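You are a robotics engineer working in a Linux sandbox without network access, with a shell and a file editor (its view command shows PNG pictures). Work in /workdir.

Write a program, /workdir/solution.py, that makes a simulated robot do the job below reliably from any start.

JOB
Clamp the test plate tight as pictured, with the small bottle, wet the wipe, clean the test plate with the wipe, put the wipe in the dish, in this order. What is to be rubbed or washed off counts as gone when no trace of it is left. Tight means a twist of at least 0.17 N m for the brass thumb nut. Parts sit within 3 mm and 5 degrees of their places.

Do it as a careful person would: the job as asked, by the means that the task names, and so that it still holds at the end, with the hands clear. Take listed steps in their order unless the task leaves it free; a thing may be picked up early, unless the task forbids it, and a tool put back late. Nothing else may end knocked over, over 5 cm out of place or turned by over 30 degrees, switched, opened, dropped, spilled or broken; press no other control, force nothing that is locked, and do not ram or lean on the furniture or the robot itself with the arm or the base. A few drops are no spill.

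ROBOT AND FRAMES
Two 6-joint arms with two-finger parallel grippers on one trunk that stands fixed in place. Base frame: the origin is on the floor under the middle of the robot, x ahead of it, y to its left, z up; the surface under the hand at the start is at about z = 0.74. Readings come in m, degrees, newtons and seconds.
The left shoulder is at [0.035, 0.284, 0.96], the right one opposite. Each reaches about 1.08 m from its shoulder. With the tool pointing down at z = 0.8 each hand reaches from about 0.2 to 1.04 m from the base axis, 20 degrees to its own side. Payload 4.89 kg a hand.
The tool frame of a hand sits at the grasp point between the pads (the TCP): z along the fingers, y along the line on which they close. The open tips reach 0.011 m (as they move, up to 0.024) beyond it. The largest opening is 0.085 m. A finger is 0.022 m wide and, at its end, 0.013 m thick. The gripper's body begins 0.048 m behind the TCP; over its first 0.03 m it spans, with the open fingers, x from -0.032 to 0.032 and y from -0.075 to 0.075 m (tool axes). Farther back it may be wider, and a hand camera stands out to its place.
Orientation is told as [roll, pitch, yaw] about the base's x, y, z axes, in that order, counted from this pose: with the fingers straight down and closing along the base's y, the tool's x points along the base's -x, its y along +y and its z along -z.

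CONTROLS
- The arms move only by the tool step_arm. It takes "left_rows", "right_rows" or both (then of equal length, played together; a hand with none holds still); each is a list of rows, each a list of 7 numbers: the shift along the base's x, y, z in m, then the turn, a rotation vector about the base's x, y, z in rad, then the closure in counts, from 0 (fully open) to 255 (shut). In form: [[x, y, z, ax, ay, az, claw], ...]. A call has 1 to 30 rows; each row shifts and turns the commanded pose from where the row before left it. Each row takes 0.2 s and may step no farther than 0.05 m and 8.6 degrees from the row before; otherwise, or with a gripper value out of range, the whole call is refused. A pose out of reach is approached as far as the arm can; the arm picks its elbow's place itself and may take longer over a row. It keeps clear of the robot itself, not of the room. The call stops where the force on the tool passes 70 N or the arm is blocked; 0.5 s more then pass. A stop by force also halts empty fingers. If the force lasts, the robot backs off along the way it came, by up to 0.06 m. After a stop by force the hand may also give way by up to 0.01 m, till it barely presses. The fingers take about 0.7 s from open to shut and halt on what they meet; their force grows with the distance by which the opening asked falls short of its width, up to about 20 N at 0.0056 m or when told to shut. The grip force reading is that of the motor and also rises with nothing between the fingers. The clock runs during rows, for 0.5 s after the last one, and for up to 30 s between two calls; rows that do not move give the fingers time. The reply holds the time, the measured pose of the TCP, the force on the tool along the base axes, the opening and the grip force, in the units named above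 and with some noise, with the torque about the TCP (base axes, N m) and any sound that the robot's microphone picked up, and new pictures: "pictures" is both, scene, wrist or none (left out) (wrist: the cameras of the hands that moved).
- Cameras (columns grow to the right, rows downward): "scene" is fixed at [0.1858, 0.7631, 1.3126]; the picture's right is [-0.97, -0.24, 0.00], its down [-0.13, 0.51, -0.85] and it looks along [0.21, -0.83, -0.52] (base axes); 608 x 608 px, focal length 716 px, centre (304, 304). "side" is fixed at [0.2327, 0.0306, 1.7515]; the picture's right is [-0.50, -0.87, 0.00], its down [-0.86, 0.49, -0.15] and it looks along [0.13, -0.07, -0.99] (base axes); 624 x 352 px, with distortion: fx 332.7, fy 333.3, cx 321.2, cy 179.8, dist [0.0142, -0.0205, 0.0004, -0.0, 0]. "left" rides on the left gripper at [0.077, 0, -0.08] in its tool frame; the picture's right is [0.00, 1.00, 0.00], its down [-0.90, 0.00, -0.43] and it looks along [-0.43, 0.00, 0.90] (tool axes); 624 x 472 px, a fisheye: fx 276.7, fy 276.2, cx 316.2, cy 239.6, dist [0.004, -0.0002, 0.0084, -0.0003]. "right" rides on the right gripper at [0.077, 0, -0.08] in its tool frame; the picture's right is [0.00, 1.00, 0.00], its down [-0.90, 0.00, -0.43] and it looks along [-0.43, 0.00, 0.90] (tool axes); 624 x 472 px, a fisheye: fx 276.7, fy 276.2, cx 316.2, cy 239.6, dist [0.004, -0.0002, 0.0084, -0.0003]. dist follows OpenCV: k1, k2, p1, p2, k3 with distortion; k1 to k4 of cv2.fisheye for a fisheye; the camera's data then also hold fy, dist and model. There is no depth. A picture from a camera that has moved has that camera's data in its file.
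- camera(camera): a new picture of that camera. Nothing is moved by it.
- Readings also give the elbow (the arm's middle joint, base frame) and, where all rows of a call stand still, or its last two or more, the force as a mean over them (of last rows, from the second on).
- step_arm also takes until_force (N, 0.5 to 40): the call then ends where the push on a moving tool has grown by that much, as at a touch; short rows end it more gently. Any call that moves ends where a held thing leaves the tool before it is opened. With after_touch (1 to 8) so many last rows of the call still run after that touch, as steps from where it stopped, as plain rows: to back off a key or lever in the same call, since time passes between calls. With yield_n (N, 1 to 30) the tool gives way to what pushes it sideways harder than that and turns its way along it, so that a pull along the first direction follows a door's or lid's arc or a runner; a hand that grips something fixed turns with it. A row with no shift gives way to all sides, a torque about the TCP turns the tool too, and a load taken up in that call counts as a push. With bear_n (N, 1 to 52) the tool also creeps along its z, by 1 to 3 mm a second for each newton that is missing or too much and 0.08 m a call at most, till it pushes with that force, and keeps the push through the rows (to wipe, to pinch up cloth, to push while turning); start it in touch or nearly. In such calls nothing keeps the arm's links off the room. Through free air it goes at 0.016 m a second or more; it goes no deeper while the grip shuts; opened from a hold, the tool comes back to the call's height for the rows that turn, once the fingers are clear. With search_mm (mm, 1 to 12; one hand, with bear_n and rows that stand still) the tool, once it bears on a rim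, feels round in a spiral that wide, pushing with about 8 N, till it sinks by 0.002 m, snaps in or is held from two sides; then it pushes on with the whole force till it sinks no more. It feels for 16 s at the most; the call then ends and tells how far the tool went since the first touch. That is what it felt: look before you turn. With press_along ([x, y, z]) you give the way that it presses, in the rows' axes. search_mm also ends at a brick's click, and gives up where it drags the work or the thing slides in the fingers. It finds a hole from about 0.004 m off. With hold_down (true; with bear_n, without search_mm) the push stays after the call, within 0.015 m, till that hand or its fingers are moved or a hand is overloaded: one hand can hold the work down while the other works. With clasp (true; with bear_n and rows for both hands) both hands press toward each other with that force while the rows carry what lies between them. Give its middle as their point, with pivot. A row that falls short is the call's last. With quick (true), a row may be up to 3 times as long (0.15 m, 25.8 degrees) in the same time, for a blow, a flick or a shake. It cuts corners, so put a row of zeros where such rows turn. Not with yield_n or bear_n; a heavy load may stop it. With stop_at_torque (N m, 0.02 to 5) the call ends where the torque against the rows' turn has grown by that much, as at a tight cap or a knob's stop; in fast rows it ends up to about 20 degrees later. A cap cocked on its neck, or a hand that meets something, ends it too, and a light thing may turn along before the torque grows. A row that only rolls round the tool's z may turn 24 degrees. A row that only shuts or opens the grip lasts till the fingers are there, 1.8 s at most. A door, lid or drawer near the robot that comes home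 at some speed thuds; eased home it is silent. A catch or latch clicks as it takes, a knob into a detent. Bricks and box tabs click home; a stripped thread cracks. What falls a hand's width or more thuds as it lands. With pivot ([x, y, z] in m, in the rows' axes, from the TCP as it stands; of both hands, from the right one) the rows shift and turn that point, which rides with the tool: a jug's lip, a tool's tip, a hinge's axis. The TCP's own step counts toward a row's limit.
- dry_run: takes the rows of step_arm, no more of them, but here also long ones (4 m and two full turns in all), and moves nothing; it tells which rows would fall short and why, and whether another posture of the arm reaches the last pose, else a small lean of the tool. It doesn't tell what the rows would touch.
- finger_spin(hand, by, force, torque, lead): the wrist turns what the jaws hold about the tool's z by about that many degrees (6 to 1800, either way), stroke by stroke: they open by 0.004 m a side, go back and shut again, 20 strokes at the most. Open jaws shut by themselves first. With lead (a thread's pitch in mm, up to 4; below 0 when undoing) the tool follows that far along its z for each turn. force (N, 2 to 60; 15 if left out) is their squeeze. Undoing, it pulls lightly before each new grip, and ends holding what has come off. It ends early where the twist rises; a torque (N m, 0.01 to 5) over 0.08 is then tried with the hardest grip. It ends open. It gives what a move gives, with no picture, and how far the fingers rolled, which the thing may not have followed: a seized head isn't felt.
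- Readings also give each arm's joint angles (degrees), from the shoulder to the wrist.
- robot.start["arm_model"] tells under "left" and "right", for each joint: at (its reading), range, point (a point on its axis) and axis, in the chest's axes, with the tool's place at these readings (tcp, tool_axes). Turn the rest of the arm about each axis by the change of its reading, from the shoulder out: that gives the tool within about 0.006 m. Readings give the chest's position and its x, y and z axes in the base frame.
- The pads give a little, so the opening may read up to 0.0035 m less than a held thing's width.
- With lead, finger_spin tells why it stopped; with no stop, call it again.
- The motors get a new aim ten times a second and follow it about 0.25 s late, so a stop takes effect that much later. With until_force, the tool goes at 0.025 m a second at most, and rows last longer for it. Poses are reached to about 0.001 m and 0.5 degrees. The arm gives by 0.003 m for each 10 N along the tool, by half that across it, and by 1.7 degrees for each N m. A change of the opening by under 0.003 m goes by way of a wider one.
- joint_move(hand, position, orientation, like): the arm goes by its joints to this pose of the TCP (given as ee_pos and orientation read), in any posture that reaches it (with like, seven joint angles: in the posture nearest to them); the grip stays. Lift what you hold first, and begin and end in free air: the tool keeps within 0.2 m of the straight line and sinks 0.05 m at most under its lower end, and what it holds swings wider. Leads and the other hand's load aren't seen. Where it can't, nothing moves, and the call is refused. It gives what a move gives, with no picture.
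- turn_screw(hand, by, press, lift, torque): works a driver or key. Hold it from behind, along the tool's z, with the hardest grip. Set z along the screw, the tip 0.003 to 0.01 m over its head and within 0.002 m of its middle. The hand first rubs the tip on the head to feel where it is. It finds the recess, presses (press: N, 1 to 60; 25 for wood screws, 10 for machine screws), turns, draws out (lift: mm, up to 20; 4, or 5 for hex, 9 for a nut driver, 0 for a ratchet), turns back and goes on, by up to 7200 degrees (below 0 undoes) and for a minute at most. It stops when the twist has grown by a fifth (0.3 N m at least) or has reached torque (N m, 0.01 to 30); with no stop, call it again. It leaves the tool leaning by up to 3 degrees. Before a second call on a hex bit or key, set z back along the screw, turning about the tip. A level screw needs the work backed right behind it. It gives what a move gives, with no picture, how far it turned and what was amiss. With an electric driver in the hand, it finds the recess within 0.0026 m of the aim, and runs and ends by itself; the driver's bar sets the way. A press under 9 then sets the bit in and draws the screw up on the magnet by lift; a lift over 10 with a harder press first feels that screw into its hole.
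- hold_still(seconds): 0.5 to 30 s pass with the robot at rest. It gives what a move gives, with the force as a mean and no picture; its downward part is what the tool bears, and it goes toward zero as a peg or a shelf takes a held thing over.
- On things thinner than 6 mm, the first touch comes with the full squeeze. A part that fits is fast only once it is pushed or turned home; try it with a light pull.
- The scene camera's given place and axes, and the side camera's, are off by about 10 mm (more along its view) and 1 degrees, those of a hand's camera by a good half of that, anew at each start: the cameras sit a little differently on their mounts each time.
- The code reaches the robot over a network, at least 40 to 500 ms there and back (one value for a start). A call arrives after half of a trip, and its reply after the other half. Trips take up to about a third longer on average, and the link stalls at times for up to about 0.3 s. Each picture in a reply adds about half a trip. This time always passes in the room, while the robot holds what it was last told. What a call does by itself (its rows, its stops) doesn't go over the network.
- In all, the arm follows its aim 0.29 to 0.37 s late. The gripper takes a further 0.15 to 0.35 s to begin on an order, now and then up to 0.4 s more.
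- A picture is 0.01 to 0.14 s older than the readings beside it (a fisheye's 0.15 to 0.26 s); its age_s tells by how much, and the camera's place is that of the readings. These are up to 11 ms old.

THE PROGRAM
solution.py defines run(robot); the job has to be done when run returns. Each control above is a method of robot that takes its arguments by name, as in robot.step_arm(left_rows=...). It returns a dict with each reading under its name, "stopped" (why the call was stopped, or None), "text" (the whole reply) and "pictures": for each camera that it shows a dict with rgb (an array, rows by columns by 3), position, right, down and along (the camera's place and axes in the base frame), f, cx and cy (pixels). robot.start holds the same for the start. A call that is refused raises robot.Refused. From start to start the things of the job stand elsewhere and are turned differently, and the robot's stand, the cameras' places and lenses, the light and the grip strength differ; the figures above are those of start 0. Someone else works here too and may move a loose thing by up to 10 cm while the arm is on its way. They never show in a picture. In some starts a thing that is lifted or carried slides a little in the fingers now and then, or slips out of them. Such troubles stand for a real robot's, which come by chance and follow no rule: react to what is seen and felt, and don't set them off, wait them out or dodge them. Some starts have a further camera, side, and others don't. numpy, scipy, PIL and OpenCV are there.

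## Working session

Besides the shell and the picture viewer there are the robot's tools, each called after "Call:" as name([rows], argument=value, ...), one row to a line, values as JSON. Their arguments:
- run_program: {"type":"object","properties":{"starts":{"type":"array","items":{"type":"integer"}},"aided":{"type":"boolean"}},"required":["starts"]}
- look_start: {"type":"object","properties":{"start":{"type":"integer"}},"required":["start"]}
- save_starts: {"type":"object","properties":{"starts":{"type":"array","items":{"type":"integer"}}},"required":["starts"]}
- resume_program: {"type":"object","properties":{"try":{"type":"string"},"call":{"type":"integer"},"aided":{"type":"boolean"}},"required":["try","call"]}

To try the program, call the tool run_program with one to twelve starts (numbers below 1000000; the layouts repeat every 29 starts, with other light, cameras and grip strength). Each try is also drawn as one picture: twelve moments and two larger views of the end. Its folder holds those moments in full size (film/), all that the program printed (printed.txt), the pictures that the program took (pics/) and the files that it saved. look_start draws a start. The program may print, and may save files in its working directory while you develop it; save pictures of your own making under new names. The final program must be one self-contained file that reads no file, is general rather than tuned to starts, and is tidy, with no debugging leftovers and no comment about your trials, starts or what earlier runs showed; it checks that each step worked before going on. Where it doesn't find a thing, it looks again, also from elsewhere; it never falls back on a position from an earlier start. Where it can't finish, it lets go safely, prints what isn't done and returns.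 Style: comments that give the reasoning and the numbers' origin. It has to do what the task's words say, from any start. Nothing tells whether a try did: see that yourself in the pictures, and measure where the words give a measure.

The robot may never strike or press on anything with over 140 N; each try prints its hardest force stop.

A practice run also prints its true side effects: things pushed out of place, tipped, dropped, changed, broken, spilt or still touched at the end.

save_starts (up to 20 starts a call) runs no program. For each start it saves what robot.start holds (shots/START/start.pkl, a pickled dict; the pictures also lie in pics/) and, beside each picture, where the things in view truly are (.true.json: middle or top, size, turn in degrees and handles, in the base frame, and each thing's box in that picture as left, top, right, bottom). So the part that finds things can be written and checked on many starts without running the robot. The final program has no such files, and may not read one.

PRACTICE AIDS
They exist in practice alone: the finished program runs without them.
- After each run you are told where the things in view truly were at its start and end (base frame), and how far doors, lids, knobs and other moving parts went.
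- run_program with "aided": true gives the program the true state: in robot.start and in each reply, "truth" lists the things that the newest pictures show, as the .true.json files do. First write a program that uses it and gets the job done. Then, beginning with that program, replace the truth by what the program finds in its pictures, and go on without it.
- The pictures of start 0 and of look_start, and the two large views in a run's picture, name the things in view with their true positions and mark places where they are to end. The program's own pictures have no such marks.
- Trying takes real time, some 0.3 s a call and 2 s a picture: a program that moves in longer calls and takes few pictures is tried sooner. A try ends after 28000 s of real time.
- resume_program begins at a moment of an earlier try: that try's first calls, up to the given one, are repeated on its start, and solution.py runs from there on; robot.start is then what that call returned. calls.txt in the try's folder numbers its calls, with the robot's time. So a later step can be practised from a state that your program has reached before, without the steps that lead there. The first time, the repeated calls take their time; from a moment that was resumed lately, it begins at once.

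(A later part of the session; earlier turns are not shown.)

```bash
cd /workdir; cat src/e.py src/f.py
```

```text
# ---------------------------------------------------------------- looking and getting about

HIGH = 0.97  # a TCP height at which the fingertips pass 30 mm over the bottle, the tallest loose thing


class Room:
    """What is known of the work place, and how a hand looks at it and moves through it.

    One hand works at a time; the other waits at the side.
    """

    def __init__(self, robot):
        self.robot, self.hands = robot, [Hand(robot, "right"), Hand(robot, "left")]
        self.hand = self.hands[0]
        self.base, self.plate, self.head_bar, self.tail_bar = make_base(), make_plate(), make_head_bar(), make_tail_bar()
        self.bottle, self.wipe, self.dish, self.nuts = make_bottle(), make_wipe(), make_dish(), [make_nut(), make_nut()]
        # What stands out best comes first, as each find hides its place from the later searches.
        self.things = [self.bottle, self.tail_bar, self.plate, self.dish, self.wipe, self.head_bar, *self.nuts]
        self.whim, self.dice = 0.0, np.random.default_rng(0)

    def on_base(self, *pose):
        return self.base.frame @ frame(*pose)

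    # ----- obstacles

    def furniture(self):
        """The leaflet's leaning stand (wherever along the bench it is), the wall and the scrap tray."""
        return [(self.on_base(0.27, 0.06, 0, 0, 36) @ frame(0.02, 0, 0.165), (0.02, 0.34, 0.165), 0),
                (self.on_base(0.63, 0, 0), (0.1, 2, 2), 0), (self.on_base(0.05, 0.505, 0), (0.15, 0.07, 0.035), 0)]

    def blocks(self, *left_out):
        things = [thing for thing in [self.base, *self.things] if thing not in left_out]
        return [block for thing in things for block in thing.blocks()] + self.furniture()

    def tall_blocks(self, *left_out):
        """What the links of an arm could meet."""
        table = (self.on_base(0, 0, -0.02), (2, 2, 0.02), 0)
        return [table] + self.furniture() + ([] if self.bottle in left_out else self.bottle.blocks())

    def blockers(self, thing, level=0.0):
        """What may hide a thing that rests at this level above the table."""
        out = self.base.blocks()[:1] if level < BASE_TOP / 2 else []
        if self.hand.load not in (None, thing):
            out += self.hand.load.blocks(self.hand.frame @ self.hand.hold)
        for other in self.things:
            if other is not thing and other is not self.hand.load and other.frame is not None:
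                if other is not self.plate and other.frame[2, 3] + other.size[2] > TABLE + level + 0.002:
                    out += [(other.frame @ frame(z=0.011), other.size / 2, 0)] if other is self.dish else other.blocks()
        return out

    # ----- ways

    def route(self, hand, start, goal, joints, balls, floor, left_out=()):
        """A way up, across and down, at the lowest clear height from floor on, and the joints at its end."""
        blocks, turn = self.blocks(*left_out), wrap(goal[3] - start[3])
        for via, turn in itertools.product((False, True), (turn, turn - np.copysign(360, turn))):
            end = np.r_[goal[:3], start[3] + turn, goal[4]]
            middle = [np.r_[self.on_base(0.03)[:3, 3], (start[3:] + end[3:]) / 2]] if via else []
            for z in np.arange(max(start[2], end[2], floor), 1.2, 0.02):
                across = [at_height(pose, z) for pose in (start, *middle, end)]
                if gap(swept(across, balls), blocks) > 0.015:
                    arrived = hand.arm.follow([start, *across, end], joints, self.tall_blocks(*left_out))
                    if arrived is not None:
                        return [*across, end], arrived
                    break
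        return None, None

    def travel(self, goal, floor=None, **options):
        """Take the working hand to a pose.  Loads stay low, so that a slip does little harm."""
        hand = self.hand
        if floor is None:
            floor = 0 if hand.load or np.hypot(*(goal - hand.pose)[:2]) < 0.03 else HIGH
        way, _ = self.route(hand, hand.pose, goal, hand.joints, hand.balls(), floor, [hand.load])
        if way is None:
            raise Trouble(f"the {hand.side} hand has no clear way")
        hand.move(*way, **options)

    def use(self, hand):
        """Let this hand work, after the other has gone to its side."""
        if hand is not self.hand:
            self.park()
            self.hand = hand
            # The two arms' readings differ by some tenths of a mm, so each has its own base.
            self.base.frame = self.base.frame if hand.base is None else hand.base

    def park(self):
        self.travel(np.array([0.38, 0.55 * self.hand.sign, 1.15, 0, 0]), claw=0)

    def choose(self, options, left_out=()):
        """The cheapest option that its arm can do, or None; that hand then is the working one.

        An option is a cost, a hand, legs and a note for the caller.  A leg is a list of poses
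        that the hand goes through; from leg to leg it travels.  After a failure the costs
        are blurred, so that the next attempt goes another way.
        """
        options = sorted(options, key=lambda option: option[0] + self.whim * self.dice.random()
                         + 0.25 * (option[1] is not self.hand))
        links, known, refusals = self.tall_blocks(*left_out), {}, 0

        def can_do(hand, leg):
            key = hand.side, np.round(leg, 3).tobytes()
            if key not in known:
                joints = hand.arm.posture(leg[0], links)
                known[key] = joints is not None and hand.arm.follow(leg, joints, links) is not None
            return known[key]

        for _, hand, legs, note in options:
            if refusals < 40 and all(can_do(hand, leg) for leg in legs):
                way = self.whole_way(hand, legs, left_out)
                if way:
                    self.use(hand)
                    if hand.reaches(way):
                        return legs, note
                refusals += 1
        return None, None

    def whole_way(self, hand, legs, left_out):
        way, joints = [hand.pose], hand.joints
        for leg in legs:
            more, joints = self.route(hand, way[-1], leg[0], joints, gripper_balls(0.04), HIGH, left_out)
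            if more is None:
                return None
            leg = [pose + more[-1] - leg[0] for pose in leg]
            way, joints = way + more + leg[1:], hand.arm.follow(leg, joints, self.tall_blocks(*left_out))
            if joints is None:
                return None
        return way[1:]

    def room_at(self, leg, balls, blocks):
        """The clearance along a leg and on the way straight down to it."""
        return gap(swept([raised(leg[0], 0.18), *leg], balls), blocks)

    # ----- looking

    def look(self, *poses, **options):
        """A picture from the working hand, after it has gone through these poses."""
        self.hand.move(*poses or [self.hand.pose], look=True, **options)
        return self.last_view()

    def last_view(self):
        view = self.hand.view()
        view.balance(self.base.frame)
        return view

    def look_down(self, F, height, hands=None):
        """A picture of a spot from the given height over it, with the hand turned as little as may be."""
        options, blocks = [], self.blocks()
        for hand, yaw, more in itertools.product(hands or self.hands, range(-180, 180, 30), (0, 0.05, 0.1, 0.15)):
            # The camera sits 0.077 m behind the TCP and the fingers hide what lies ahead of it.
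            pose = pose_of(frame(*F[:3, 3], yaw) @ frame(0.03, 0, height + more))
            if self.room_at([pose], gripper_balls(0.085), blocks) > 0.015:
                options.append((abs(wrap(yaw - hand.pose[3])) / 720 + 4 * more, hand, [[pose]], None))
        legs, _ = self.choose(options)
        if legs is None:
            raise Trouble("no place to look from")
        self.travel(legs[0][0], claw=0, look=True)
        return self.last_view()

    def find_base(self):
        """Find the base in pictures from high up, before the table's colour is known."""
        views = []
        for x, y in ((0.42, 0.22), (0.58, 0.2), (0.4, 0.32)):
            for hand in self.hands:
                hand.move(at_height(hand.pose, 1.1), np.array([x, y * hand.sign, 1.1, 0, 0]), claw=0, look=True)
                views.append(hand.view())
                views[-1].table_colour = np.percentile(views[-1].rgb.mean(2)[views[-1].free_pixels() > 0], 85)
            for score, F in likely_places(self.base, views, (frame(z=TABLE), (0.15, 0.95), (-0.45, 0.45)), [], 0.008):
                # The floor beside the table is dark too, but it has no such edges.
                fits = [fit(self.base.edges, F, [view], [0.03, 0.03, 0.02, 0, 0, 0.1], 0.02) for view in views]
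                F, quality = max(fits, key=lambda result: result[1])
                if score > 0.3 and quality > 0.6:
                    # The studs are on the side away from the robot.
                    self.base.frame = frame(*F[:2, 3], TABLE, wrap(yaw_of(F), 180))
                    for view in views:
                        view.balance(self.base.frame)
                    return views
        raise Trouble("the base is not to be seen")

    def survey(self, hand):
        """Pictures of the whole work place; the first ones of a hand also calibrate its camera."""
        self.use(hand)
        views, s = [], hand.sign
        for x, y, z, yaw in ((0.05, 0.22, 0.26, 0), (0.16, 0.15, 0.29, 0), (0.03, -0.04, 0.24, -80),
                             (0.05, 0, 0.24, 0), (0.03, 0.04, 0.24, 80)):
            blur = self.whim * self.dice.uniform(-0.05, 0.05, 2)
            pose = pose_of(self.on_base(x + blur[0], y * s + blur[1], z, yaw * s))
            if self.choose([(0, hand, [[pose]], None)])[0]:
                self.travel(pose, claw=0, look=True)
                views.append(self.last_view())
        if hand.base is None:
            self.calibrate(views, 0.025)
        return views

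    def calibrate(self, views, reach):
        """Fit the camera's mount, given to about 6 mm and 0.6 degrees, together with the base's place."""
        spread = [0.05, 0.05, 0, 0, 0, 0.2] + [0.01] * 3 + [0.02] * 3
        F, before = self.base.frame, self.hand.mount
        for window in (reach, 0.002):
            F, quality = fit(self.base.edges, F, views, spread, window, self.blockers(self.base, BASE_TOP))
        print(f"DBG calibrate {self.hand.side} q={quality:.2f} base {pose_of(F).round(4)}")
        if quality < 0.7:
            self.hand.mount = before
            raise Trouble("the base's edges don't fit the pictures")
        self.hand.base = self.base.frame = F

    def find(self, thing, views, near=None):
        """Search the views for a thing, on the table and on the base, everywhere or near a frame."""
        results = []
        for level in (0, BASE_TOP):
            limits = np.array([(-0.18, 0.38), (-0.42, 0.5)] if level == 0 else [(-0.2, 0.2), (-0.24, 0.24)])
            if near is not None:
                middle, reach = local(self.base.frame, near[:3, 3])[:2, None], 0.12 + thing.size[0] / 2
                limits = np.clip(limits, middle - reach, middle + reach)
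            if np.diff(limits).min() > 0.03 and (level == 0 or max(results)[0] < 0.6):
                # A plate that is wedged under the base sinks out of sight up to 0.1 m from it.
                beside_base = (lambda x, y: (abs(x) < 0.2) & (abs(y) < 0.235)) if thing is self.plate else None
                merit, F = search(thing, views, (self.on_base(0, 0, level), *limits), self.blockers(thing, level),
                                  doubtful=None if level else beside_base)
                twins = [nut.frame for nut in self.nuts if thing in self.nuts and nut is not thing]
                if F is not None and all(other is None or apart(F, other) > 0.015 for other in twins):
                    results.append((merit, level, F))
            results.append((0, -1 - level, None))
        merit, _, thing.frame = max(results, key=lambda result: result[0])
        print(f"DBG find {thing.name} merit {merit:.2f}", None if thing.frame is None else pose_of(thing.frame).round(4))
        if thing is self.bottle and thing.frame is not None:
            thing.frame = turn_to_lid(thing.frame, views)

    def locate(self, *things):
        """Make sure that the places of these things are known, with new surveys if need be."""
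        views = []
        for hand in sorted(self.hands, key=lambda hand: hand is not self.hand):
            if any(thing.frame is None for thing in things):
                views += self.survey(hand)
                for thing in self.things:
                    if thing.frame is None:
                        self.find(thing, views)
        for thing in things:
            if thing.frame is None:
                raise Trouble(f"the {thing.name} is not to be seen")

    def check(self, thing, view, leeway=0.008):
        """Measure a thing again in a close picture; it is a trouble if it isn't where it was."""
        before = thing.frame
        F, quality = settle(thing, before, [view], self.blockers(thing, before[2, 3] - TABLE))
        print(f"DBG check {thing.name} q={quality:.2f} moved {(local(before, F[:3, 3]) * 1e3).round(1)} {wrap(yaw_of(F) - yaw_of(before)):.2f}")
        if quality > (0.75 if thing is self.plate else 0.5):
            thing.frame = F
        else:
            self.find(thing, [view], before)
        if thing.frame is None or apart(thing.frame, before) > leeway:
            raise Trouble(f"the {thing.name} is not where it was")
        turn = wrap(yaw_of(thing.frame) - yaw_of(before))
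        if thing is not self.bottle:
            # Keep calling the same end x, so that a planned grip stays the same.
            thing.frame = thing.frame @ frame(yaw=(wrap(turn, thing.period) if thing.period else 0) - turn)
        if abs(wrap(yaw_of(thing.frame) - yaw_of(before))) > (25 if thing is self.bottle else 6):
            raise Trouble(f"the {thing.name} has been turned")

    def look_at_bottle(self):
        """Only a look from above tells for sure which way the lid hangs."""
        self.locate(self.bottle)
        view = self.look_down(self.bottle.frame, 0.26)
        self.check(self.bottle, view, 0.03)
        self.bottle.frame = turn_to_lid(self.bottle.frame, [view])
        return view

    def get_acquainted(self):
        """Find the base, calibrate both cameras and find all loose things."""
        views = self.find_base()
        self.hand = self.hands[1]
        for hand in self.hands:
            own = self.survey(hand)
            if self.bottle.frame is None:
                self.find(self.bottle, own + [view for view in views if view.hand is hand])
            if self.bottle.frame is not None:
                # Views from close by pin down the camera's shift, which far ones mix up with its turn.
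                for y, yaw in ((0.03, 70), (0.03, -70), (0, 0)):
                    pose = pose_of(self.on_base(0, y, 0.1, yaw * hand.sign))
                    if self.room_at([pose], gripper_balls(0.085), self.blocks()) > 0.04:
                        if self.choose([(0, hand, [[pose]], None)])[0]:
                            self.travel(pose, look=True)
                            own.append(self.last_view())
                self.calibrate(own, 0.002)
            views += own
        for thing in self.things:
            thing.frame = None
        for thing in self.things:
            self.find(thing, views)


# ---------------------------------------------------------------- picking up and fitting parts

def cramped(room):
    """The cost of little clearance: 1 where things touch, 0 from 10 mm on."""
    return 1 - ramp(room, 0, 0.01)


class Handling(Room):
    """Picking things up, measuring them in the hand and setting them down."""

    def plan(self, thing, grips, width, endings):
        """Choose a hand, a grip and an ending for a thing; the bottle is moved if it is in the way.

        A grip is a cost and the hand's frame in the thing's frame; endings(grip) gives a cost,
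        a leg and a note for each way to finish.  Gives the grip, the opening, the leg and the note.
        """
        self.locate(thing, self.bottle)
        for left_out in ([thing], [thing, self.bottle], [thing]):
            around, tall, options, rooms = self.blocks(*left_out), self.tall_blocks(*left_out)[1:], [], {}
            for (cost, grip), slack in itertools.product(grips, (0.012, 0.006)):
                pick, balls = pose_of(thing.frame @ grip), gripper_balls(min(width + slack, 0.085))
                room = self.room_at([pick], balls, around)
                for more, leg, note in endings(grip) if room > -0.002 else []:
                    key = np.round(leg, 3).tobytes()
                    if key not in rooms:
                        rooms[key] = self.room_at(leg, balls, tall)
                    if rooms[key] > 0.003:
                        total = cost + more + 2 * cramped(room) + cramped(rooms[key] / 2) + 0.4 * (slack < 0.01)
                        options += [(total + hand.arm.strain(pick) + hand.arm.strain(leg[0]), hand, [[pick], leg],
                                     (grip, min(width + slack, 0.085), leg, note)) for hand in self.hands]
            legs, choice = self.choose(options, left_out)
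            if legs and self.bottle in left_out:
                self.shift_bottle(np.concatenate([swept(leg, gripper_balls(choice[1])) for leg in legs]))
            elif legs:
                print(f"DBG plan {thing.name} {self.hand.side} pick {legs[0][0].round(3)} put {legs[1][0].round(3)} open {choice[1]:.3f}")
                return choice
            elif self.bottle in left_out:
                break
        raise Trouble(f"no way to take the {thing.name}")

    def approach(self, thing, grip, opening):
        """Come down to 35 mm over a grip, and look twice on the way: someone may have moved the thing."""
        self.travel(raised(pose_of(thing.frame @ grip), 0.12), claw=claw_for(opening), look=True)
        self.check(thing, self.last_view())
        self.check(thing, self.look(raised(pose_of(thing.frame @ grip), 0.035)))

    def pick(self, thing, grip, opening):
        hand = self.hand
        self.approach(thing, grip, opening)
        hand.move(raised(pose_of(thing.frame @ grip), 0.026))
        if hand.lower(0.026, force=4, pace=0.003):
            raise Trouble(f"the fingers met something beside the {thing.name}")
        hand.set_claw(255)
        hand.take(thing, opening)
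        # No part weighs over 3 N.
        if hand.play([[0, 0, 0.002, 0, 0, 0]] * 4, until_force=6):
            raise Trouble(f"the {thing.name} is held fast")
        hand.lift(0.022, pace=0.01, look=True)
        self.measure_hold()

    def measure_hold(self):
        """Fit the held thing in the last picture.  Between flat pads it can slide and swing, but hardly turn."""
        hand, view = self.hand, self.last_view()
        thing, F = hand.load, hand.frame @ hand.hold
        # One picture can't tell how far off a small round thing is, so its height is taken as known.
        spread = [0.01, 0.002, 0.004, 0.01, 0.1, 0.02] if thing.period else [0.003, 0.003]
        for reach in (0.003, 0.008, 0.016):
            fitted, quality = fit(thing.edges, F, [view], spread, reach)
            if quality > 0.5:
                hand.hold = inv(hand.frame) @ fitted
                print(f"DBG hold {thing.name} q={quality:.2f} reach {reach} {(hand.hold[:3, 3] * 1e3).round(1)} {pose_of(hand.hold)[3:].round(2)} roll {np.degrees(hand.hold[2, 1]):.2f} op {hand.opening} f {hand.grip}")
                return
        print(f"DBG hold {thing.name} q={quality:.2f} FAILED")
        raise Trouble(f"the {thing.name} is not in the fingers as it should be")

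    def pose_for(self, F, anchor=(0, 0, 0)):
        """The hand's pose that brings what it holds to the frame F, exactly so at the anchor point."""
        pose = pose_of(F @ inv(self.hand.hold))
        pose[:3] += place(F, anchor) - place(frame(*pose) @ self.hand.hold, anchor)
        return pose

    def line_up(self, pose):
        """Go to a pose and see that the turn is right within 0.15 degrees, which is 0.3 mm at a bar's end."""
        hand = self.hand
        for _ in range(5):
            hand.move(pose + [0, 0, 0.006, 2, 0], pose)
            if not hand.load.period or abs(wrap(yaw_of(hand.frame) - pose[3])) < 0.15:
                break

    def thread(self, target, anchor, entry, depth, enough):
        """Lower the held part over its studs, whose tops are entry m above the target frame.

        It is on once it has sunk enough (m) below their tops; it goes depth (m) below them at most.
        The holes have about 0.5 mm of play, so a miss is followed by tries in a widening spiral.
        """
        hand, thing = self.hand, self.hand.load
        self.travel(self.pose_for(target @ frame(z=entry + 0.006), anchor), look=True)
        for attempt in range(16):
            self.measure_hold()
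            radius, angle = 0.0004 * np.sqrt(max(attempt - 1, 0)), 2.4 * attempt
            aside = frame(radius * np.cos(angle), radius * np.sin(angle), entry + 0.004)
            self.line_up(self.pose_for(target @ aside, anchor))
            touched = hand.lower(0.004 + depth)
            sunk = target[2, 3] + entry - place(hand.frame @ hand.hold, anchor)[2]
            print(f"DBG thread {thing.name} try {attempt} touched {touched} sunk {sunk * 1e3:.1f} at {(local(target, place(hand.frame @ hand.hold, anchor)) * 1e3).round(2)} yaw {wrap(yaw_of(hand.frame @ hand.hold) - yaw_of(target)):.2f} F {hand.reply[hand.side + '_ft_force']}")
            if sunk > enough:
                return
            hand.lift(0.006 + sunk, look=True)
        raise Trouble(f"the {thing.name} doesn't go on")

    def let_go(self, F, opening=None):
        """Open the fingers and draw them back; F is where the thing should now be."""
        hand, thing = self.hand, self.hand.load
        thing.frame, hand.load = F, None
        hand.set_claw(claw_for(opening or hand.release))
        hand.move(hand.backed(0.08 if thing is self.bottle else 0.04), pace=0.012, look=thing is self.bottle)

    def set_down(self, F):
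        """Set the held thing down by touch, as it may have slid in the fingers."""
        self.travel(raised(self.pose_for(F), 0.015))
        self.hand.lower(0.04, force=2, pace=0.002)
        self.let_go(F)

    def recover(self):
        """After a trouble: put back what is held, and get the hand up and clear."""
        hand, thing = self.hand, self.hand.load
        hand.forget_aim()
        if thing:
            self.set_down(thing.frame)
            thing.frame = None
        elif hand.pose[2] < TABLE + 0.12:
            if hand.grip > 3 and hand.opening > 0.002:
                hand.set_claw(claw_for(hand.opening + 0.008))
            hand.move(hand.backed(0.08), pace=0.02)

    def press(self, F, force):
        """Press on a spot with the shut fingertips; gives the height at which it holds, counted from F."""
        hand, over = self.hand, raised(pose_of(F), tip_depth(0) + 0.02)
        self.travel(over, claw=255)
        hand.lower(0.03, force=2)
        hand.lower(0.02, force=force)
        hand.lift(0.001)
        height = hand.frame[2, 3] - tip_depth(0) - F[2, 3]
        print(f"DBG press height {height * 1e3:.1f} F {hand.reply[hand.side + '_ft_force']}")
        hand.lift(0.04)
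        return height
```

```bash
cd /workdir; cat src/g.py src/h.py
```

```text
# ---------------------------------------------------------------- the bottle

NOZZLE = 0.153
# Round the body from the side, the fingers 30 degrees below level.  The hand can then turn the
# bottle over by pitching alone, and the camera under it passes 33 mm over the table.
SIDE_GRIP = frame(z=0.085, pitch=-60) @ frame(z=0.005)


class Pouring(Handling):
    """Moving the bottle, and wetting the wipe with it.  It is always set down turned as it was."""

    def __init__(self, robot):
        super().__init__(robot)
        self.shifted = np.zeros(3)

    def bottle_spots(self, keep_clear, farthest=1.0):
        """Costs and frames of free spots on the table, those nearest to the bottle's own place first."""
        home = self.bottle.frame.copy()
        home[:3, 3] -= self.shifted
        around, spots = self.blocks(self.bottle), []
        for radius in (0, 0.015, 0.03, 0.06, 0.09, 0.12, 0.16, 0.2, 0.3):
            for turn in np.arange(0, 2 * np.pi, 0.02 / radius if radius else 7):
                F = frame(radius * np.cos(turn), radius * np.sin(turn)) @ home
                x, y, _ = local(self.base.frame, F[:3, 3])
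                room = gap(carried(F, self.bottle.balls), around)
                # Its foot stays on the table, whose edges run 0.11 m before the base's middle and 0.29 m to its right.
                if radius <= farthest and (radius == 0 or x > -0.08 and y > -0.26 and room > 0.006):
                    if room > -0.003 and gap(keep_clear, self.bottle.blocks(F)) > 0.012:
                        spots.append((3 * radius + 0.5 * (radius > 0.035) + 0.3 * cramped(room / 2), F))
        return sorted(spots, key=lambda spot: spot[0])[:25]

    def pours(self):
        """Costs and legs that turn the bottle over by 140 degrees, its nozzle staying over the wipe."""
        balls = np.r_[gripper_balls(0.05), carried(inv(SIDE_GRIP), self.bottle.balls[:-1])]
        around, out = self.blocks(self.bottle) + self.tall_blocks()[:1], []
        for yaw in range(-180, 180, 15):
            # The jet leaves aslant and lands 12 mm farther on.
            over, leg = frame(*self.wipe.frame[:2, 3], TABLE, yaw) @ frame(-0.012), []
            for tilt, lowest in ((0, 0.213), (30, 0.19), (60, 0.15), (90, 0.1), (115, 0.06), (140, 0.038)):
                pose = pose_of(over @ frame(z=lowest, pitch=tilt) @ frame(z=-NOZZLE) @ SIDE_GRIP)
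                more = [z for z in (0, 0.01, 0.02, 0.04) if gap(swept([raised(pose, z)], balls), around) > 0.015]
                leg += [raised(pose, z) for z in more[:1]]
            if len(leg) == 6 and gap(swept(leg, balls), around) > 0.008:
                out.append((30 * more[0], leg))
        return out

    def take_bottle(self, spots, pours=((0, None),)):
        """Choose a hand, a side, a way to pour and a spot, and pick up the bottle; gives the last two."""
        bottle, options = self.bottle, []
        around, fingers = self.blocks(bottle), gripper_balls(0.085)
        for side in range(-180, 180, 15):
            grip = frame(yaw=side) @ SIDE_GRIP

            def reach_in(cost, F):
                leg = [pose_of(F @ grip @ frame(z=back)) for back in (0.08, 0)]
                room = self.room_at(leg, fingers, around + bottle.blocks(F))
                return [(cost + cramped(room), leg, F)] if room > 0.001 else []

            # The open lid must not hang down into the wipe: it takes up to 20 mm more if it points ahead.
            lid = max(0.0, np.cos(np.radians(side)))
            for cost, take, _ in reach_in(0, bottle.frame):
                puts = sorted((put for spot in spots for put in reach_in(*spot)), key=lambda put: put[0])[:4]
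                for (more, put, F), (most, pour), hand in itertools.product(puts, pours, self.hands):
                    pour = pour and [raised(pose, 0.02 * lid) for pose in pour]
                    legs = [take] + ([pour + pour[-2::-1]] if pour else []) + [put[::-1]]
                    total = cost + more + most + (0.6 * lid if pour else 0)
                    options.append((total, hand, legs, (pour, F)))
        legs, choice = self.choose(options, [bottle])
        if legs is None:
            raise Trouble("no way to take the bottle")
        print(f"DBG plan bottle {self.hand.side}", *[leg[0].round(3) for leg in legs])
        hand, (before, grip) = self.hand, legs[0]
        self.travel(before, claw=0, look=True)
        self.see_cap()
        hand.move(grip, pace=0.015)
        hand.set_claw(claw_for(0.053))
        hand.squeeze(7)
        if abs(hand.opening - 0.049) > 0.004:
            bottle.frame = None
            raise Trouble("the bottle is not between the fingers")
        hand.take(bottle, 0.085)
        hand.lift(0.02, pace=0.008)
        return choice

    def see_cap(self):
        """From the side, the cap shows if the bottle stands upright where it should."""
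        view = self.last_view()
        s, h = np.meshgrid(np.arange(-0.027, 0.028, 0.002), np.arange(0.135, 0.144, 0.002))
        facing = frame(*self.bottle.frame[:3, 3], self.hand.pose[3])
        navy = navy_tone(view.colours(place(facing, np.stack([0 * s, s, h], -1)))[0])
        inside, beside = navy[abs(s) < 0.011].mean(), navy[abs(s) > 0.021].mean()
        print(f"DBG cap {inside:.2f} {beside:.2f}", navy.mean(0).round(1))
        if inside < 0.6 or beside > 0.55:
            self.bottle.frame = None
            raise Trouble("the bottle is not where it should be")

    def put_bottle(self, F):
        self.shifted += F[:3, 3] - self.bottle.frame[:3, 3]
        self.bottle.frame = F
        self.set_down(F)
        self.see_cap()

    def shift_bottle(self, needed):
        """Move the bottle out of the balls that a hand needs, and at once out of the way of the nuts."""
        self.look_at_bottle()
        spin = carried(self.base.frame, np.array([(STUD_X, y, 0.13, 0.1) for y in (-STUD_Y, STUD_Y)]))
        spots = self.bottle_spots(np.r_[needed, spin]) + [(cost + 0.7, F) for cost, F in self.bottle_spots(needed)]
        self.put_bottle(self.take_bottle(spots)[1])

    def return_bottle(self):
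        if np.linalg.norm(self.shifted) > 0.035:
            self.look_at_bottle()
            self.put_bottle(self.take_bottle(self.bottle_spots(np.zeros((1, 4)), 0.035))[1])

    def wipe_shades(self, view):
        """How bright the wipe's middle is, spot by spot, compared with the table."""
        u, v = np.mgrid[-0.028:0.029:0.004, -0.028:0.029:0.004]
        rgb, seen = view.colours(place(self.wipe.frame, np.stack([u, v, 0 * u + 0.004], -1)))
        return np.where(seen, rgb.mean(-1), np.nan)

    def wet_wipe(self):
        """Squeeze the bottle over the wipe, harder each time, till the wipe has turned dark."""
        self.locate(self.wipe)
        self.check(self.wipe, self.look_down(self.wipe.frame, 0.22), 0.03)
        print("DBG shades from above", np.nanpercentile(self.wipe_shades(self.last_view()), [10, 50, 90]).round(2))
        self.look_at_bottle()
        over_wipe = carried(self.wipe.frame, np.array([(0, 0, 0.1, 0.065)]))
        spots = self.bottle_spots(over_wipe, 0.035) + self.bottle_spots(over_wipe)
        pour, spot = self.take_bottle(spots, self.pours())
        hand = self.hand
        self.travel(pour[0], look=True, pace=0.025)
        self.check(self.wipe, self.last_view())
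        dry, carry, force = self.wipe_shades(self.last_view()), hand.claw, hand.grip
        for _ in range(4):
            hand.move(*pour[1:], pace=0.025)
            force = max(force, hand.grip) + 2
            hand.squeeze(force)
            force = hand.grip
            hand.play([np.zeros(6)] * 8)
            # Eased only when upright again, so that it doesn't draw the liquid back or slip.
            hand.move(*pour[-2::-1], pace=0.025)
            hand.set_claw(carry, look=True)
            darker = self.wipe_shades(self.last_view()) / dry
            print("DBG wet", force, np.nanpercentile(darker, [10, 50, 90]).round(2), np.nanmedian(dry))
            if np.nanmedian(darker) < 0.87:
                break
        self.put_bottle(spot)
        if np.nanmedian(darker) >= 0.87:
            raise Trouble("the wipe stays dry")


# ---------------------------------------------------------------- the job

PLATE_TOP = BASE_TOP + SHEET
NUT_SEAT = PLATE_TOP + 0.013
# Where the wipe is laid on the plate: midway between the bars, at the end that has no smear.
WIPE_REST = (-0.005, 0.078)


class Job(Pouring):

    # ----- the plate and the bars

    def wedge(self):
        """How far the plate reaches under the base, and a frame on that part whose x points the way out."""
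        u, v = np.mgrid[-0.1:0.101:0.002, -0.075:0.076:0.002]
        sheet, ways = place(self.plate.frame, np.stack([u, v, 0 * u], -1).reshape(-1, 3)), []
        for yaw, length, width in ((0, 0.1, 0.135), (90, 0.135, 0.1), (180, 0.1, 0.135), (270, 0.135, 0.1)):
            x, y, z = local(self.on_base(0, 0, 0, yaw), sheet).T
            under = (abs(y) < width + 0.001) & (x < length + 0.001) & (z < BASE_TOP / 2)
            if not under.any():
                return 0, None
            ways.append((length + 0.001 - x[under].min(), self.on_base(0, 0, 0, yaw) @ frame(length, y[under].mean())))
        return min(ways, key=lambda way: way[0])

    def free_plate(self):
        """A plate that is wedged under the base can't be lifted, and its lip slips out of a pull.

        Under fingertips that press on it and draw outward it creeps, about 1 mm in each call.
        """
        plate, deepest = self.plate, np.inf
        while True:
            depth, out = self.wedge()
            print(f"DBG wedge {depth:.4f}")
            if depth <= 0:
                return
            if depth > deepest:
                raise Trouble("the plate doesn't come out from under the base")
            deepest, options = depth + 0.002, []
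            around = self.blocks(plate) + plate.blocks()[1:]
            for x, y, yaw in itertools.product(np.arange(0.025, 0.16, 0.01), np.arange(-0.08, 0.09, 0.01), (0, 180)):
                leg = [pose_of(out @ frame(x + more, y, tip_depth(0), yaw)) for more in (0, 0.04)]
                if np.all(abs(local(plate.frame, [pose[:3] for pose in leg])[:, :2]) < (0.087, 0.062)):
                    if self.room_at(leg, gripper_balls(0), around) > 0.004:
                        # In line with the wedged part, lest the plate turn, and far out, where it lies highest.
                        options += [(20 * abs(y) - 3 * x + hand.arm.strain(leg[0]), hand, [leg], None)
                                    for hand in self.hands]
            legs, _ = self.choose(options)
            if legs is None:
                raise Trouble("no place to draw the plate out by")
            hand, way = self.hand, [*out[:3, 0], 0, 0, 0]
            self.travel(raised(legs[0][0], 0.012), claw=255)
            hand.lower(0.02, force=4, pace=0.002)
            # The first 9 mm take up the arm's give; the rest keeps the fingertips just sliding.
            for pace in [0.0003] + [0.0001] * min(10, int(depth / 0.001) + 2):
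                hand.play([np.multiply(way, pace)] * 30, bear_n=50, hold_down=True)
            print("DBG drag", hand.reply[hand.side + "_ft_force"], hand.pose.round(4))
            hand.lift(0.04, pace=0.01)
            self.check(plate, self.look_down(plate.frame, 0.17, [hand]), 0.05)

    def mount(self, thing, grips, width, seats, anchor, entry, depth, enough, opening=None):
        """Put a part on one of its seats (poses on the base), unless it is there; gives that seat's frame."""
        def endings(grip):
            return [(0, [pose_of(self.on_base(*seat) @ grip)], seat) for seat in seats]

        self.locate(thing)
        seat = self.on_base(*seats[0])
        if apart(thing.frame, seat) > 0.002 or abs(wrap(yaw_of(thing.frame) - yaw_of(seat), thing.period)) > 2:
            grip, release, _, chosen = self.plan(thing, grips, width, endings)
            self.pick(thing, grip, release)
            seat = self.on_base(*chosen)
            self.thread(seat, anchor, entry - chosen[2], depth, enough)
            self.let_go(seat, opening)
        return seat

    def confirm(self, thing, seat):
        """See from above that a part lies on its seat."""
        self.check(thing, self.look_down(seat, 0.13), 0.002)
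        if abs(wrap(yaw_of(thing.frame) - yaw_of(seat), thing.period)) > 2:
            raise Trouble(f"the {thing.name} lies askew")

    def mount_plate(self):
        """The plate goes on first, holes over the studs and lip to the back; it is carried by the lip."""
        self.locate(self.plate)
        self.free_plate()
        grips = [(15 * abs(x), frame(x, 0.075, 0.0275, yaw)) for x in (0, -0.02, 0.02) for yaw in (0, 180)]
        seat = self.mount(self.plate, grips, SHEET, [(0, 0, BASE_TOP, -90)], (0, STUD_X, 0), STUD_TOP, 0.023, 0.012)
        self.confirm(self.plate, seat)

    def mount_head_bar(self):
        """A finger lands on the plate's lip when the bar is 9 mm down the studs; the rest it slides by itself."""
        grips = [(15 * abs(x), frame(x, 0, 0.0295, yaw)) for x in (0, -0.015, 0.015) for yaw in (0, 180)]
        seats = [(STUD_X, 0, PLATE_TOP, yaw) for yaw in (90, -90)]
        seat = self.mount(self.head_bar, grips, 0.022, seats, (0, 0, 0), STUD_TOP, 0.012, 0.005, 0.029)
        self.confirm(self.head_bar, seat)

    def mount_tail_bar(self):
        """Held 20 mm off its middle, so that the camera sees the near end; then pressed till it clicks."""
        grips = [(0, frame(-0.02 * np.cos(np.radians(yaw)), 0, 0.028, yaw)) for yaw in (0, 180)]
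        seats = [(PIN_X, 0, PLATE_TOP, yaw) for yaw in (90, -90)]
        seat = self.mount(self.tail_bar, grips, 0.018, seats, (0, 0, 0), PIN_TOP, 0.013, 0.005, 0.028)
        self.press(self.on_base(PIN_X, 0, PLATE_TOP + 0.015, self.hand.pose[3] - yaw_of(self.base.frame)), 20)
        print("DBG sounds", self.hand.sounds)
        self.confirm(self.tail_bar, seat)

    # ----- the nuts

    def spins(self, stud, height):
        """The ways to stand over a stud, each with the half turn that finger_spin sweeps."""
        poses = [pose_of(stud @ frame(z=height, yaw=yaw)) for yaw in range(-180, 180, 15)]
        return [(0, [pose, pose + [0, 0, 0, 8, 0], pose - [0, 0, 0, 190, 0]], None) for pose in poses]

    def start_nut(self, nut, y):
        """Set a nut on a stud's tip and keep hold of it; gives the yaw at which spinning begins."""
        # Held by its upper 9 mm, so that the fingertips later pass over the plate's lip.
        grips = [(0, frame(z=0.03, yaw=yaw)) for yaw in range(-180, 180, 15)]
        spins = self.spins(self.on_base(STUD_X, y, NUT_SEAT), 0.036)
        grip, opening, leg, _ = self.plan(nut, grips, 0.025, lambda grip: spins)
        self.pick(nut, grip, opening)
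        seat = frame(*self.on_base(STUD_X, y, NUT_SEAT)[:3, 3], leg[0][3] + yaw_of(self.hand.hold))
        # Centred, its chamfer takes it 1.2 mm down the stud.
        self.thread(seat, (0, 0, 0), STUD_TOP - NUT_SEAT, 0.003, 0.0006)
        nut.frame, self.hand.load = seat @ frame(z=STUD_TOP - NUT_SEAT - 0.001), None
        return leg[0][3]

    def over_nut(self, nut, stud, yaw):
        """Come back over a nut on its stud, measure how high it stands, and go down round it."""
        hand = self.hand
        height = nut.frame[2, 3] - stud[2, 3]
        self.travel(np.r_[stud[:2, 3], stud[2, 3] + 0.055, yaw, 0], claw=claw_for(0.037), look=True)
        F, quality = fit(nut.edges, stud @ frame(z=height), [self.last_view()], [0.0003, 0.0003, 0.005], 0.006)
        print(f"DBG nut q={quality:.2f} {(local(stud, F[:3, 3]) * 1e3).round(2)}")
        if quality < 0.6:
            nut.frame = None
            raise Trouble("the nut is not on its stud")
        nut.frame = F
        height = F[2, 3] - stud[2, 3]
        hand.move(at_height(hand.pose, stud[2, 3] + max(height + 0.028, 0.033)), pace=0.008)
        return height

    def fasten(self, y):
        """Set a nut on a stud and turn it till it is tight."""
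        self.locate(*self.nuts)
        nut = min((nut for nut in self.nuts if apart(nut.frame, self.on_base(STUD_X, -y)) > 0.003),
                  key=lambda nut: apart(nut.frame, self.on_base(STUD_X, y)))
        if apart(nut.frame, self.on_base(STUD_X, y)) > 0.003:
            yaw = self.start_nut(nut, y)
        else:
            legs, _ = self.choose([(0, hand, [leg], None) for hand in self.hands
                                   for _, leg, _ in self.spins(self.on_base(STUD_X, y, NUT_SEAT), 0.036)
                                   if self.room_at(leg, gripper_balls(0.037), self.tall_blocks()[1:]) > 0.003])
            if legs is None:
                raise Trouble("no way to turn the nut")
            yaw = legs[0][0][3]
            self.over_nut(nut, self.on_base(STUD_X, y, NUT_SEAT), yaw)
        hand, stud = self.hand, self.on_base(STUD_X, y, NUT_SEAT)
        for turn in (720, 1080, 1080, 720, 720):
            # An M6 thread has a pitch of 1 mm; 0.25 N m leaves a margin over the 0.17 asked for.
            before = nut.frame[2, 3] - stud[2, 3]
            hand.note(self.robot.finger_spin(hand=hand.side, by=turn, lead=1.0, torque=0.25))
            hand.forget_aim()
            hand.claw, tight = claw_for(0.037), "torque asked" in (hand.reply["stopped"] or "")
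            print("DBG spin", hand.reply["stopped"], hand.reply.get("fingers rolled"), hand.reply.get("strokes"), hand.pose.round(4), hand.grip)
            height = self.over_nut(nut, stud, yaw)
            if tight and height < 0.002:
                hand.lift(0.04)
                return
            if height > 0.002 and height > before - 0.0005:
                break
        raise Trouble("the nut doesn't run down")

    # ----- the wipe

    def pinch(self, thing, last):
        """Gather the wipe from its edges, the fingertips brushing the ground, and lift it."""
        hand = self.hand
        hand.lower(0.04, force=2, pace=0.002)
        opening = hand.opening
        claws = [*range(hand.claw + 18, last, 18), last, last, last]
        hand.play([np.zeros(6)] * len(claws), claws, bear_n=3)
        hand.take(thing, opening)
        hand.lift(0.03, pace=0.008, look=True)
        print("DBG pinch", hand.opening, hand.grip)

    def lay_wipe(self):
        """Bring the wipe onto the plate.  Held, it hangs above the fingertips and wouldn't touch."""
        def lanes(grip):
            return [(0, [pose_of(self.on_base(WIPE_REST[0], y, PLATE_TOP + 0.024, yaw)) for y in (WIPE_REST[1], -0.07)],
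                     yaw) for yaw in (90, -90)]

        grips = [(0, frame(z=tip_depth(0.085) + 0.001, yaw=yaw)) for yaw in (0, 90, 180, 270)]
        grip, opening, _, yaw = self.plan(self.wipe, grips, 0.085, lanes)
        self.approach(self.wipe, grip, opening)
        print("DBG shades", np.nanpercentile(self.wipe_shades(self.last_view()), [10, 50, 90]).round(2))
        self.hand.move(raised(pose_of(self.wipe.frame @ grip), 0.015))
        self.pinch(self.wipe, 180)
        self.travel(pose_of(self.on_base(WIPE_REST[0], 0, PLATE_TOP + 0.07, yaw)), pace=0.02, look=True)
        self.travel(pose_of(self.on_base(*WIPE_REST, PLATE_TOP + 0.035, yaw)), pace=0.02)
        self.hand.lower(0.02, force=2)
        self.hand.lift(0.0015)
        self.let_go(self.on_base(*WIPE_REST, PLATE_TOP, yaw), 0.052)

    def smear(self):
        """How much darker than the plate round it the darkest spot of the smear still is.

        In the blue channel the print all but vanishes.  The light is fitted to a frame round the smear.
        """
        view = self.look_down(self.on_base(0, -0.01, PLATE_TOP), 0.14, [self.hand])
        u, v = np.mgrid[-0.038:0.066:0.001, -0.034:0.035:0.001]
        rgb, seen = view.colours(place(self.on_base(0, 0, PLATE_TOP, -90), np.stack([u, v, 0 * u], -1)))
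        shade = np.log(ndimage.gaussian_filter(rgb[..., 2], 2) + 0.01)
        terms, rim = np.stack([u ** 0, u, v, u * u, u * v, v * v], -1), (abs(u - 0.01) > 0.043) | (abs(v) > 0.029)
        light = terms @ np.linalg.lstsq(terms[rim & seen], shade[rim & seen])[0]
        print("DBG smear", np.percentile((light - shade)[seen & ~rim], [50, 90, 99]).round(3), seen.mean())
        return np.percentile((light - shade)[seen & ~rim], 99)

    def clean_plate(self):
        """Push the wipe to and fro with the shut fingertips, in lanes, till the smear is gone."""
        self.locate(self.wipe)
        if apart(self.wipe.frame, self.base.frame) > 0.12:
            self.lay_wipe()
        hand, yaw = self.hand, yaw_of(inv(self.base.frame) @ self.wipe.frame)
        self.smear()
        for _ in range(2):
            start = pose_of(self.wipe.frame @ frame(z=tip_depth(0) + 0.004))
            self.travel(raised(start, 0.012), claw=255)
            hand.lower(0.02, force=2)
            # The wipe is 0.06 m wide and must stay between the bars; the fingertips cover 0.026 m.
            lanes = [(x, y) for x in (0.011, -0.002, -0.015) for y in (0.06, -0.066, 0.06)]
            way = [np.r_[self.on_base(*spot)[:2, 3], hand.pose[2:]] for spot in [*lanes, WIPE_REST]]
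            for part in (way[:3], way[3:6], way[6:]):
                hand.play([np.zeros(6)] * 2 + hand.steps([np.r_[p[:2], hand.pose[2:]] for p in part], 0.014, 5), bear_n=8)
            hand.lift(0.04, pace=0.01)
            self.smear()

    def stow_wipe(self):
        def dish(grip):
            poses = [pose_of(self.dish.frame @ frame(z=0.028, yaw=yaw)) for yaw in range(0, 360, 30)]
            return [(2 * cramped(self.room_at([pose], gripper_balls(0.045), self.blocks(self.wipe))), [pose], yaw)
                    for pose, yaw in zip(poses, range(0, 360, 30))]

        self.locate(self.dish)
        self.check(self.dish, self.look_down(self.dish.frame, 0.2), 0.03)
        grips = [(0, frame(z=tip_depth(0.053) + 0.001, yaw=yaw)) for yaw in (0, 180)]
        grip, opening, _, yaw = self.plan(self.wipe, grips, 0.041, dish)
        self.travel(raised(pose_of(self.wipe.frame @ grip), 0.1), claw=claw_for(0.053), look=True)
        self.hand.move(raised(pose_of(self.wipe.frame @ grip), 0.015))
        self.pinch(self.wipe, 190)
        self.travel(pose_of(self.dish.frame @ frame(z=0.1, yaw=yaw)), pace=0.02, look=True)
        self.check(self.dish, self.last_view())
        self.hand.move(pose_of(self.dish.frame @ frame(z=0.045, yaw=yaw)), pace=0.02)
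        self.hand.lower(0.025, force=2)
        self.hand.lift(0.002)
        self.let_go(self.dish.frame @ frame(z=0.004, yaw=yaw), 0.045)
        self.look_down(self.dish.frame, 0.15, [self.hand])

    # ----- seeing it through

    def persist(self, step, attempts=6):
        """Do a step; after a trouble clear up, look anew and try another way.  Tells whether it got done."""
        for attempt in range(attempts):
            self.whim = 0.25 * attempt
            try:
                if attempt:
                    self.recover()
                step()
                return True
            except (Trouble, self.robot.Refused) as trouble:
                print("Trouble:", trouble)
        return False


def run(robot):
    job = Job(robot)
    steps = {"find the things": job.get_acquainted,
             "put the plate on the studs": job.mount_plate,
             "put the silver bar on": job.mount_head_bar,
             "tighten the left nut": lambda: job.fasten(STUD_Y),
             "tighten the right nut": lambda: job.fasten(-STUD_Y),
             "click the red bar on": job.mount_tail_bar,
             "wet the wipe": job.wet_wipe,
             "clean the plate": job.clean_plate,
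             "put the wipe in the dish": job.stow_wipe}
    left = list(itertools.dropwhile(lambda name: job.persist(steps[name]), steps))
    job.persist(job.recover)
    if not job.persist(job.return_bottle):
        left.append("put the bottle back")
    job.persist(job.park)
    print("Not done: " + "; ".join(left) if left else "Done.")
```

```bash
cd /workdir; cat dev/wrap.py dev/sim.py dev/ft.py dev/t18.py dev/mont.py; ls runs dev shots | head -120; nproc; free -g
```

```text
# ======== practice wrapper (not part of the final program)
_run = run
def run(robot):
    import pickle, builtins, time, traceback, sys
    np.set_printoptions(suppress=True)
    class Spy:
        Refused = robot.Refused
        def __init__(s): s.start = robot.start; s.n = 0; s.t = 0; s.pics = 0; s.truth = []
        def __getattr__(s, name):
            def call(**k):
                s.n += 1; o = getattr(robot, name)(**k); s.t = o.get('time', s.t)
                if o.get('pictures'): s.pics += len(o['pictures']); s.truth = o.get('truth', [])
                if o.get('heard'): print('DBG heard', o['heard'])
                if o.get('stopped') and 'as much as' not in o['stopped'] and name == 'step_arm': print('DBG stopped', o['stopped'])
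                return o
            return call
    spy = Spy(); globals()['SPY'] = spy; out = builtins.print; log = open('dbg.txt', 'w')
    def show(*a):
        out(f'[{spy.n} p{spy.pics} {spy.t:.0f}s]', *a, file=log, flush=True)
        if not str(a[0]).startswith('DBG'): out(f'[{spy.n} {spy.t:.0f}s]', *a)
    globals()['print'] = show
    fits = []; real_fit = fit
    def spy_fit(edges, F, views, spread, reach=0.006, blockers=()):
        r = real_fit(edges, F, views, spread, reach, blockers)
        if len(views) == 1:
            v = views[0]; d = {k: x for k, x in v.__dict__.items() if k not in ('hand', 'rgb')}
            fits.append(dict(by=sys._getframe(1).f_code.co_name, call=spy.n, pic=spy.pics, edges=edges, F=F, view=d, mount=v.hand.mount, side=v.hand.side,
                             spread=spread, reach=reach, blockers=blockers, out=r, truth=spy.truth))
        return r
    globals()['fit'] = spy_fit
    t0 = time.process_time()
    try: _run(spy)
    except Exception: out(traceback.format_exc())
    pickle.dump(fits, open('fits.pkl', 'wb'))
    print('DBG cpu', round(time.process_time() - t0))
# offline kinematic stand-in: no vision, no physics; checks plans and routes only
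import sys,glob,pickle,time,json; sys.path.insert(0,'/workdir/dev')
from lay import base as truebase; from tr import truth,start
exec(''.join(open(f'/workdir/src/{f}.py').read() for f in 'abcdefgh'))
np.set_printoptions(suppress=True,linewidth=200)
class Fake:
    class Refused(Exception): pass
    def __init__(s,n): s.start=start(n); s.dry=0
    def dry_run(s,**k): s.dry+=1; return {'text':''}
def fake_job(n):
    job=Job(Fake(n)); b,a=truebase(n); T=truth(n); job.base.frame=frame(*b,TABLE,a)
    for th,name in ((job.plate,'test plate'),(job.head_bar,'head clamp bar'),(job.tail_bar,'tail clamp bar'),(job.dish,'dish')):
        t=T[name][0]; th.frame=frame(*t['centre'][:2],TABLE,t['yaw'])
    t=T['small bottle'][0]; job.bottle.frame=frame(*t['centre'][:2],TABLE,t['yaw']+90)
    job.wipe.frame=frame(*T['wipe'][0]['centre'][:2],TABLE,a+8.3)
    for nut,t in zip(job.nuts,T['brass thumb nut']): nut.frame=frame(*t['centre'][:2],TABLE)
    return job
def put(hand,pose,joints=None):
    hand.frame=frame(*pose); hand.aim=hand.frame.copy(); hand.joints=hand.arm.posture(pose,[]) if joints is None else joints
exec(open('/workdir/dev/vt.py').read()); exec(open('/workdir/dev/dbg.py').read())
from PIL import Image
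np.set_printoptions(suppress=True)
def fits(run):
    d='/workdir/runs/'+run.rstrip('/'); L=pickle.load(open(d+'/fits.pkl','rb')); P=sorted(glob.glob(d+'/pics/*.png')); P=[p for p in P if not p.split('/')[-1].startswith('000_')]
    for f in L:
        v=View.__new__(View); v.__dict__.update(f['view']); v.hand=H(); v.hand.mount=f['mount']; v.rgb=np.array(Image.open(P[f['pic']-1]).convert('RGB')).astype(np.float32); f['v']=v
    return L
exec(open('/workdir/dev/ft.py').read())
import json
L=fits('033_start3'); f=[f for f in L if f['side']=='left'][-1]; h=H(); h.mount=f['mount']; t=f['v'].table_colour; h.tint=t/t.mean()
B=frame(.352,-.049,TABLE,0); ims=[]
for n in ('423','436','444','457','466','471','472','479'):
    d=json.load(open(f'/workdir/runs/033_start3/pics/{n}_left.json')); d['rgb']=np.array(Image.open(f'/workdir/runs/033_start3/pics/{n}_left.png').convert('RGB'))
    y=np.degrees(np.arctan2(d['along'][1],d['along'][0])); v=View(d,h,frame(*d['position'],y)@frame(.077,0,-.08),.085 if n not in('429','471','472') else .023); v.balance(B)
    c={'423':(.302,-.26,.744),'479':(.56,-.14,.747),'472':(.56,-.14,.747)}.get(n,(.347,.029,.759))
    x,yy=np.mgrid[.09:-.09:-.001,.09:-.09:-.001]; rgb,seen=v.colours(np.stack([x+c[0],yy+c[1],0*x+c[2]],-1))
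    ims.append(np.concatenate([np.clip(rgb*160,0,255),np.repeat(np.clip(chroma(rgb,BLUE)*500,0,255)[...,None],3,2),np.repeat(np.clip(128+chroma(rgb,(-.5,1,-.5))*1500,0,255)[...,None],3,2)]).astype(np.uint8))
    for name,(i,j) in dict(mid=(90,90),end=(90,68),end2=(90,112),a=(52,90),b=(128,90)).items():
        p=rgb[i-2:i+3,j-2:j+3].mean((0,1)); print(name,p.round(2),chroma(p,BLUE).round(2),end=' | ')
    print(n)
mont(ims,'/workdir/pics/m.png',8,1)
import sys,glob
from PIL import Image
def mont(files,out,cols=3,scale=1):
    ims=[Image.open(f).convert('RGB') if isinstance(f,str) else Image.fromarray(f) for f in files]
    ims=[i.resize((int(i.width*scale),int(i.height*scale)),Image.LANCZOS) for i in ims]
    w=max(i.width for i in ims);h=max(i.height for i in ims)
    W=Image.new('RGB',(w*min(cols,len(ims)),h*((len(ims)+cols-1)//cols)))
    for k,i in enumerate(ims): W.paste(i,((k%cols)*w,(k//cols)*h))
    W.save(out)
if __name__=='__main__':
    d=sys.argv[1]; fs=sorted(glob.glob(d+'/pics/*.png'))
    sel=eval('fs['+sys.argv[2]+']') if ':' in sys.argv[2] else [fs[int(i)] for i in sys.argv[2].split(',')]
    print(len(fs),[f.split('/')[-1] for f in sel])
    mont(sel,sys.argv[5] if len(sys.argv)>5 else '/workdir/pics/m.png',int(sys.argv[3]) if len(sys.argv)>3 else 3,float(sys.argv[4]) if len(sys.argv)>4 else 1)
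dev:
build.sh
cal1.py
cam.py
dbg.py
e1.py
e10.py
e11.py
e12.py
e13.py
e14.py
e15.py
e16.py
e17.py
e18.py
e19.py
e2.py
e3.py
e4.py
e5.py
e6.py
e7.py
e8.py
e9.py
ft.py
gaps.py
kin.py
lay.py
lib0.py
m2.py
m3.py
mont.py
mos.py
pl.py
sim.py
t1.py
t10.py
t11.py
t12.py
t13.py
t14.py
t15.py
t16.py
t17.py
t18.py
t2.py
t3.py
t4.py
t5.py
t6.py
t7.py
t8.py
t9.py
tr.py
vt.py
wrap.py

runs:
003_start0
004_start3
005_start3
006_start3
007_start3
008_start3
009_start3
010_start3
011_start3
012_start3
013_start3
014_start3
015_start3
016_start3
017_start3
018_start3
019_start3
020_start3
021_start3
022_start3
023_start3
024_start3
025_start0
025_start11
026_start0
026_start11
027_start3
028_start3
029_start3
030_start0
030_start1
030_start11
030_start14
030_start15
030_start16
030_start20
030_start21
030_start25
030_start27
030_start5
030_start7
031_start1
031_start3
032_start1
032_start14
032_start27
032_start3
033_start1
033_start14
033_start3

shots:
0
1
10
11
12
13
14
15
16
17
2
               total        used        free      shared  buff/cache   available
Mem:               3           0           3           0           0           3
Swap:              0           0           0
```

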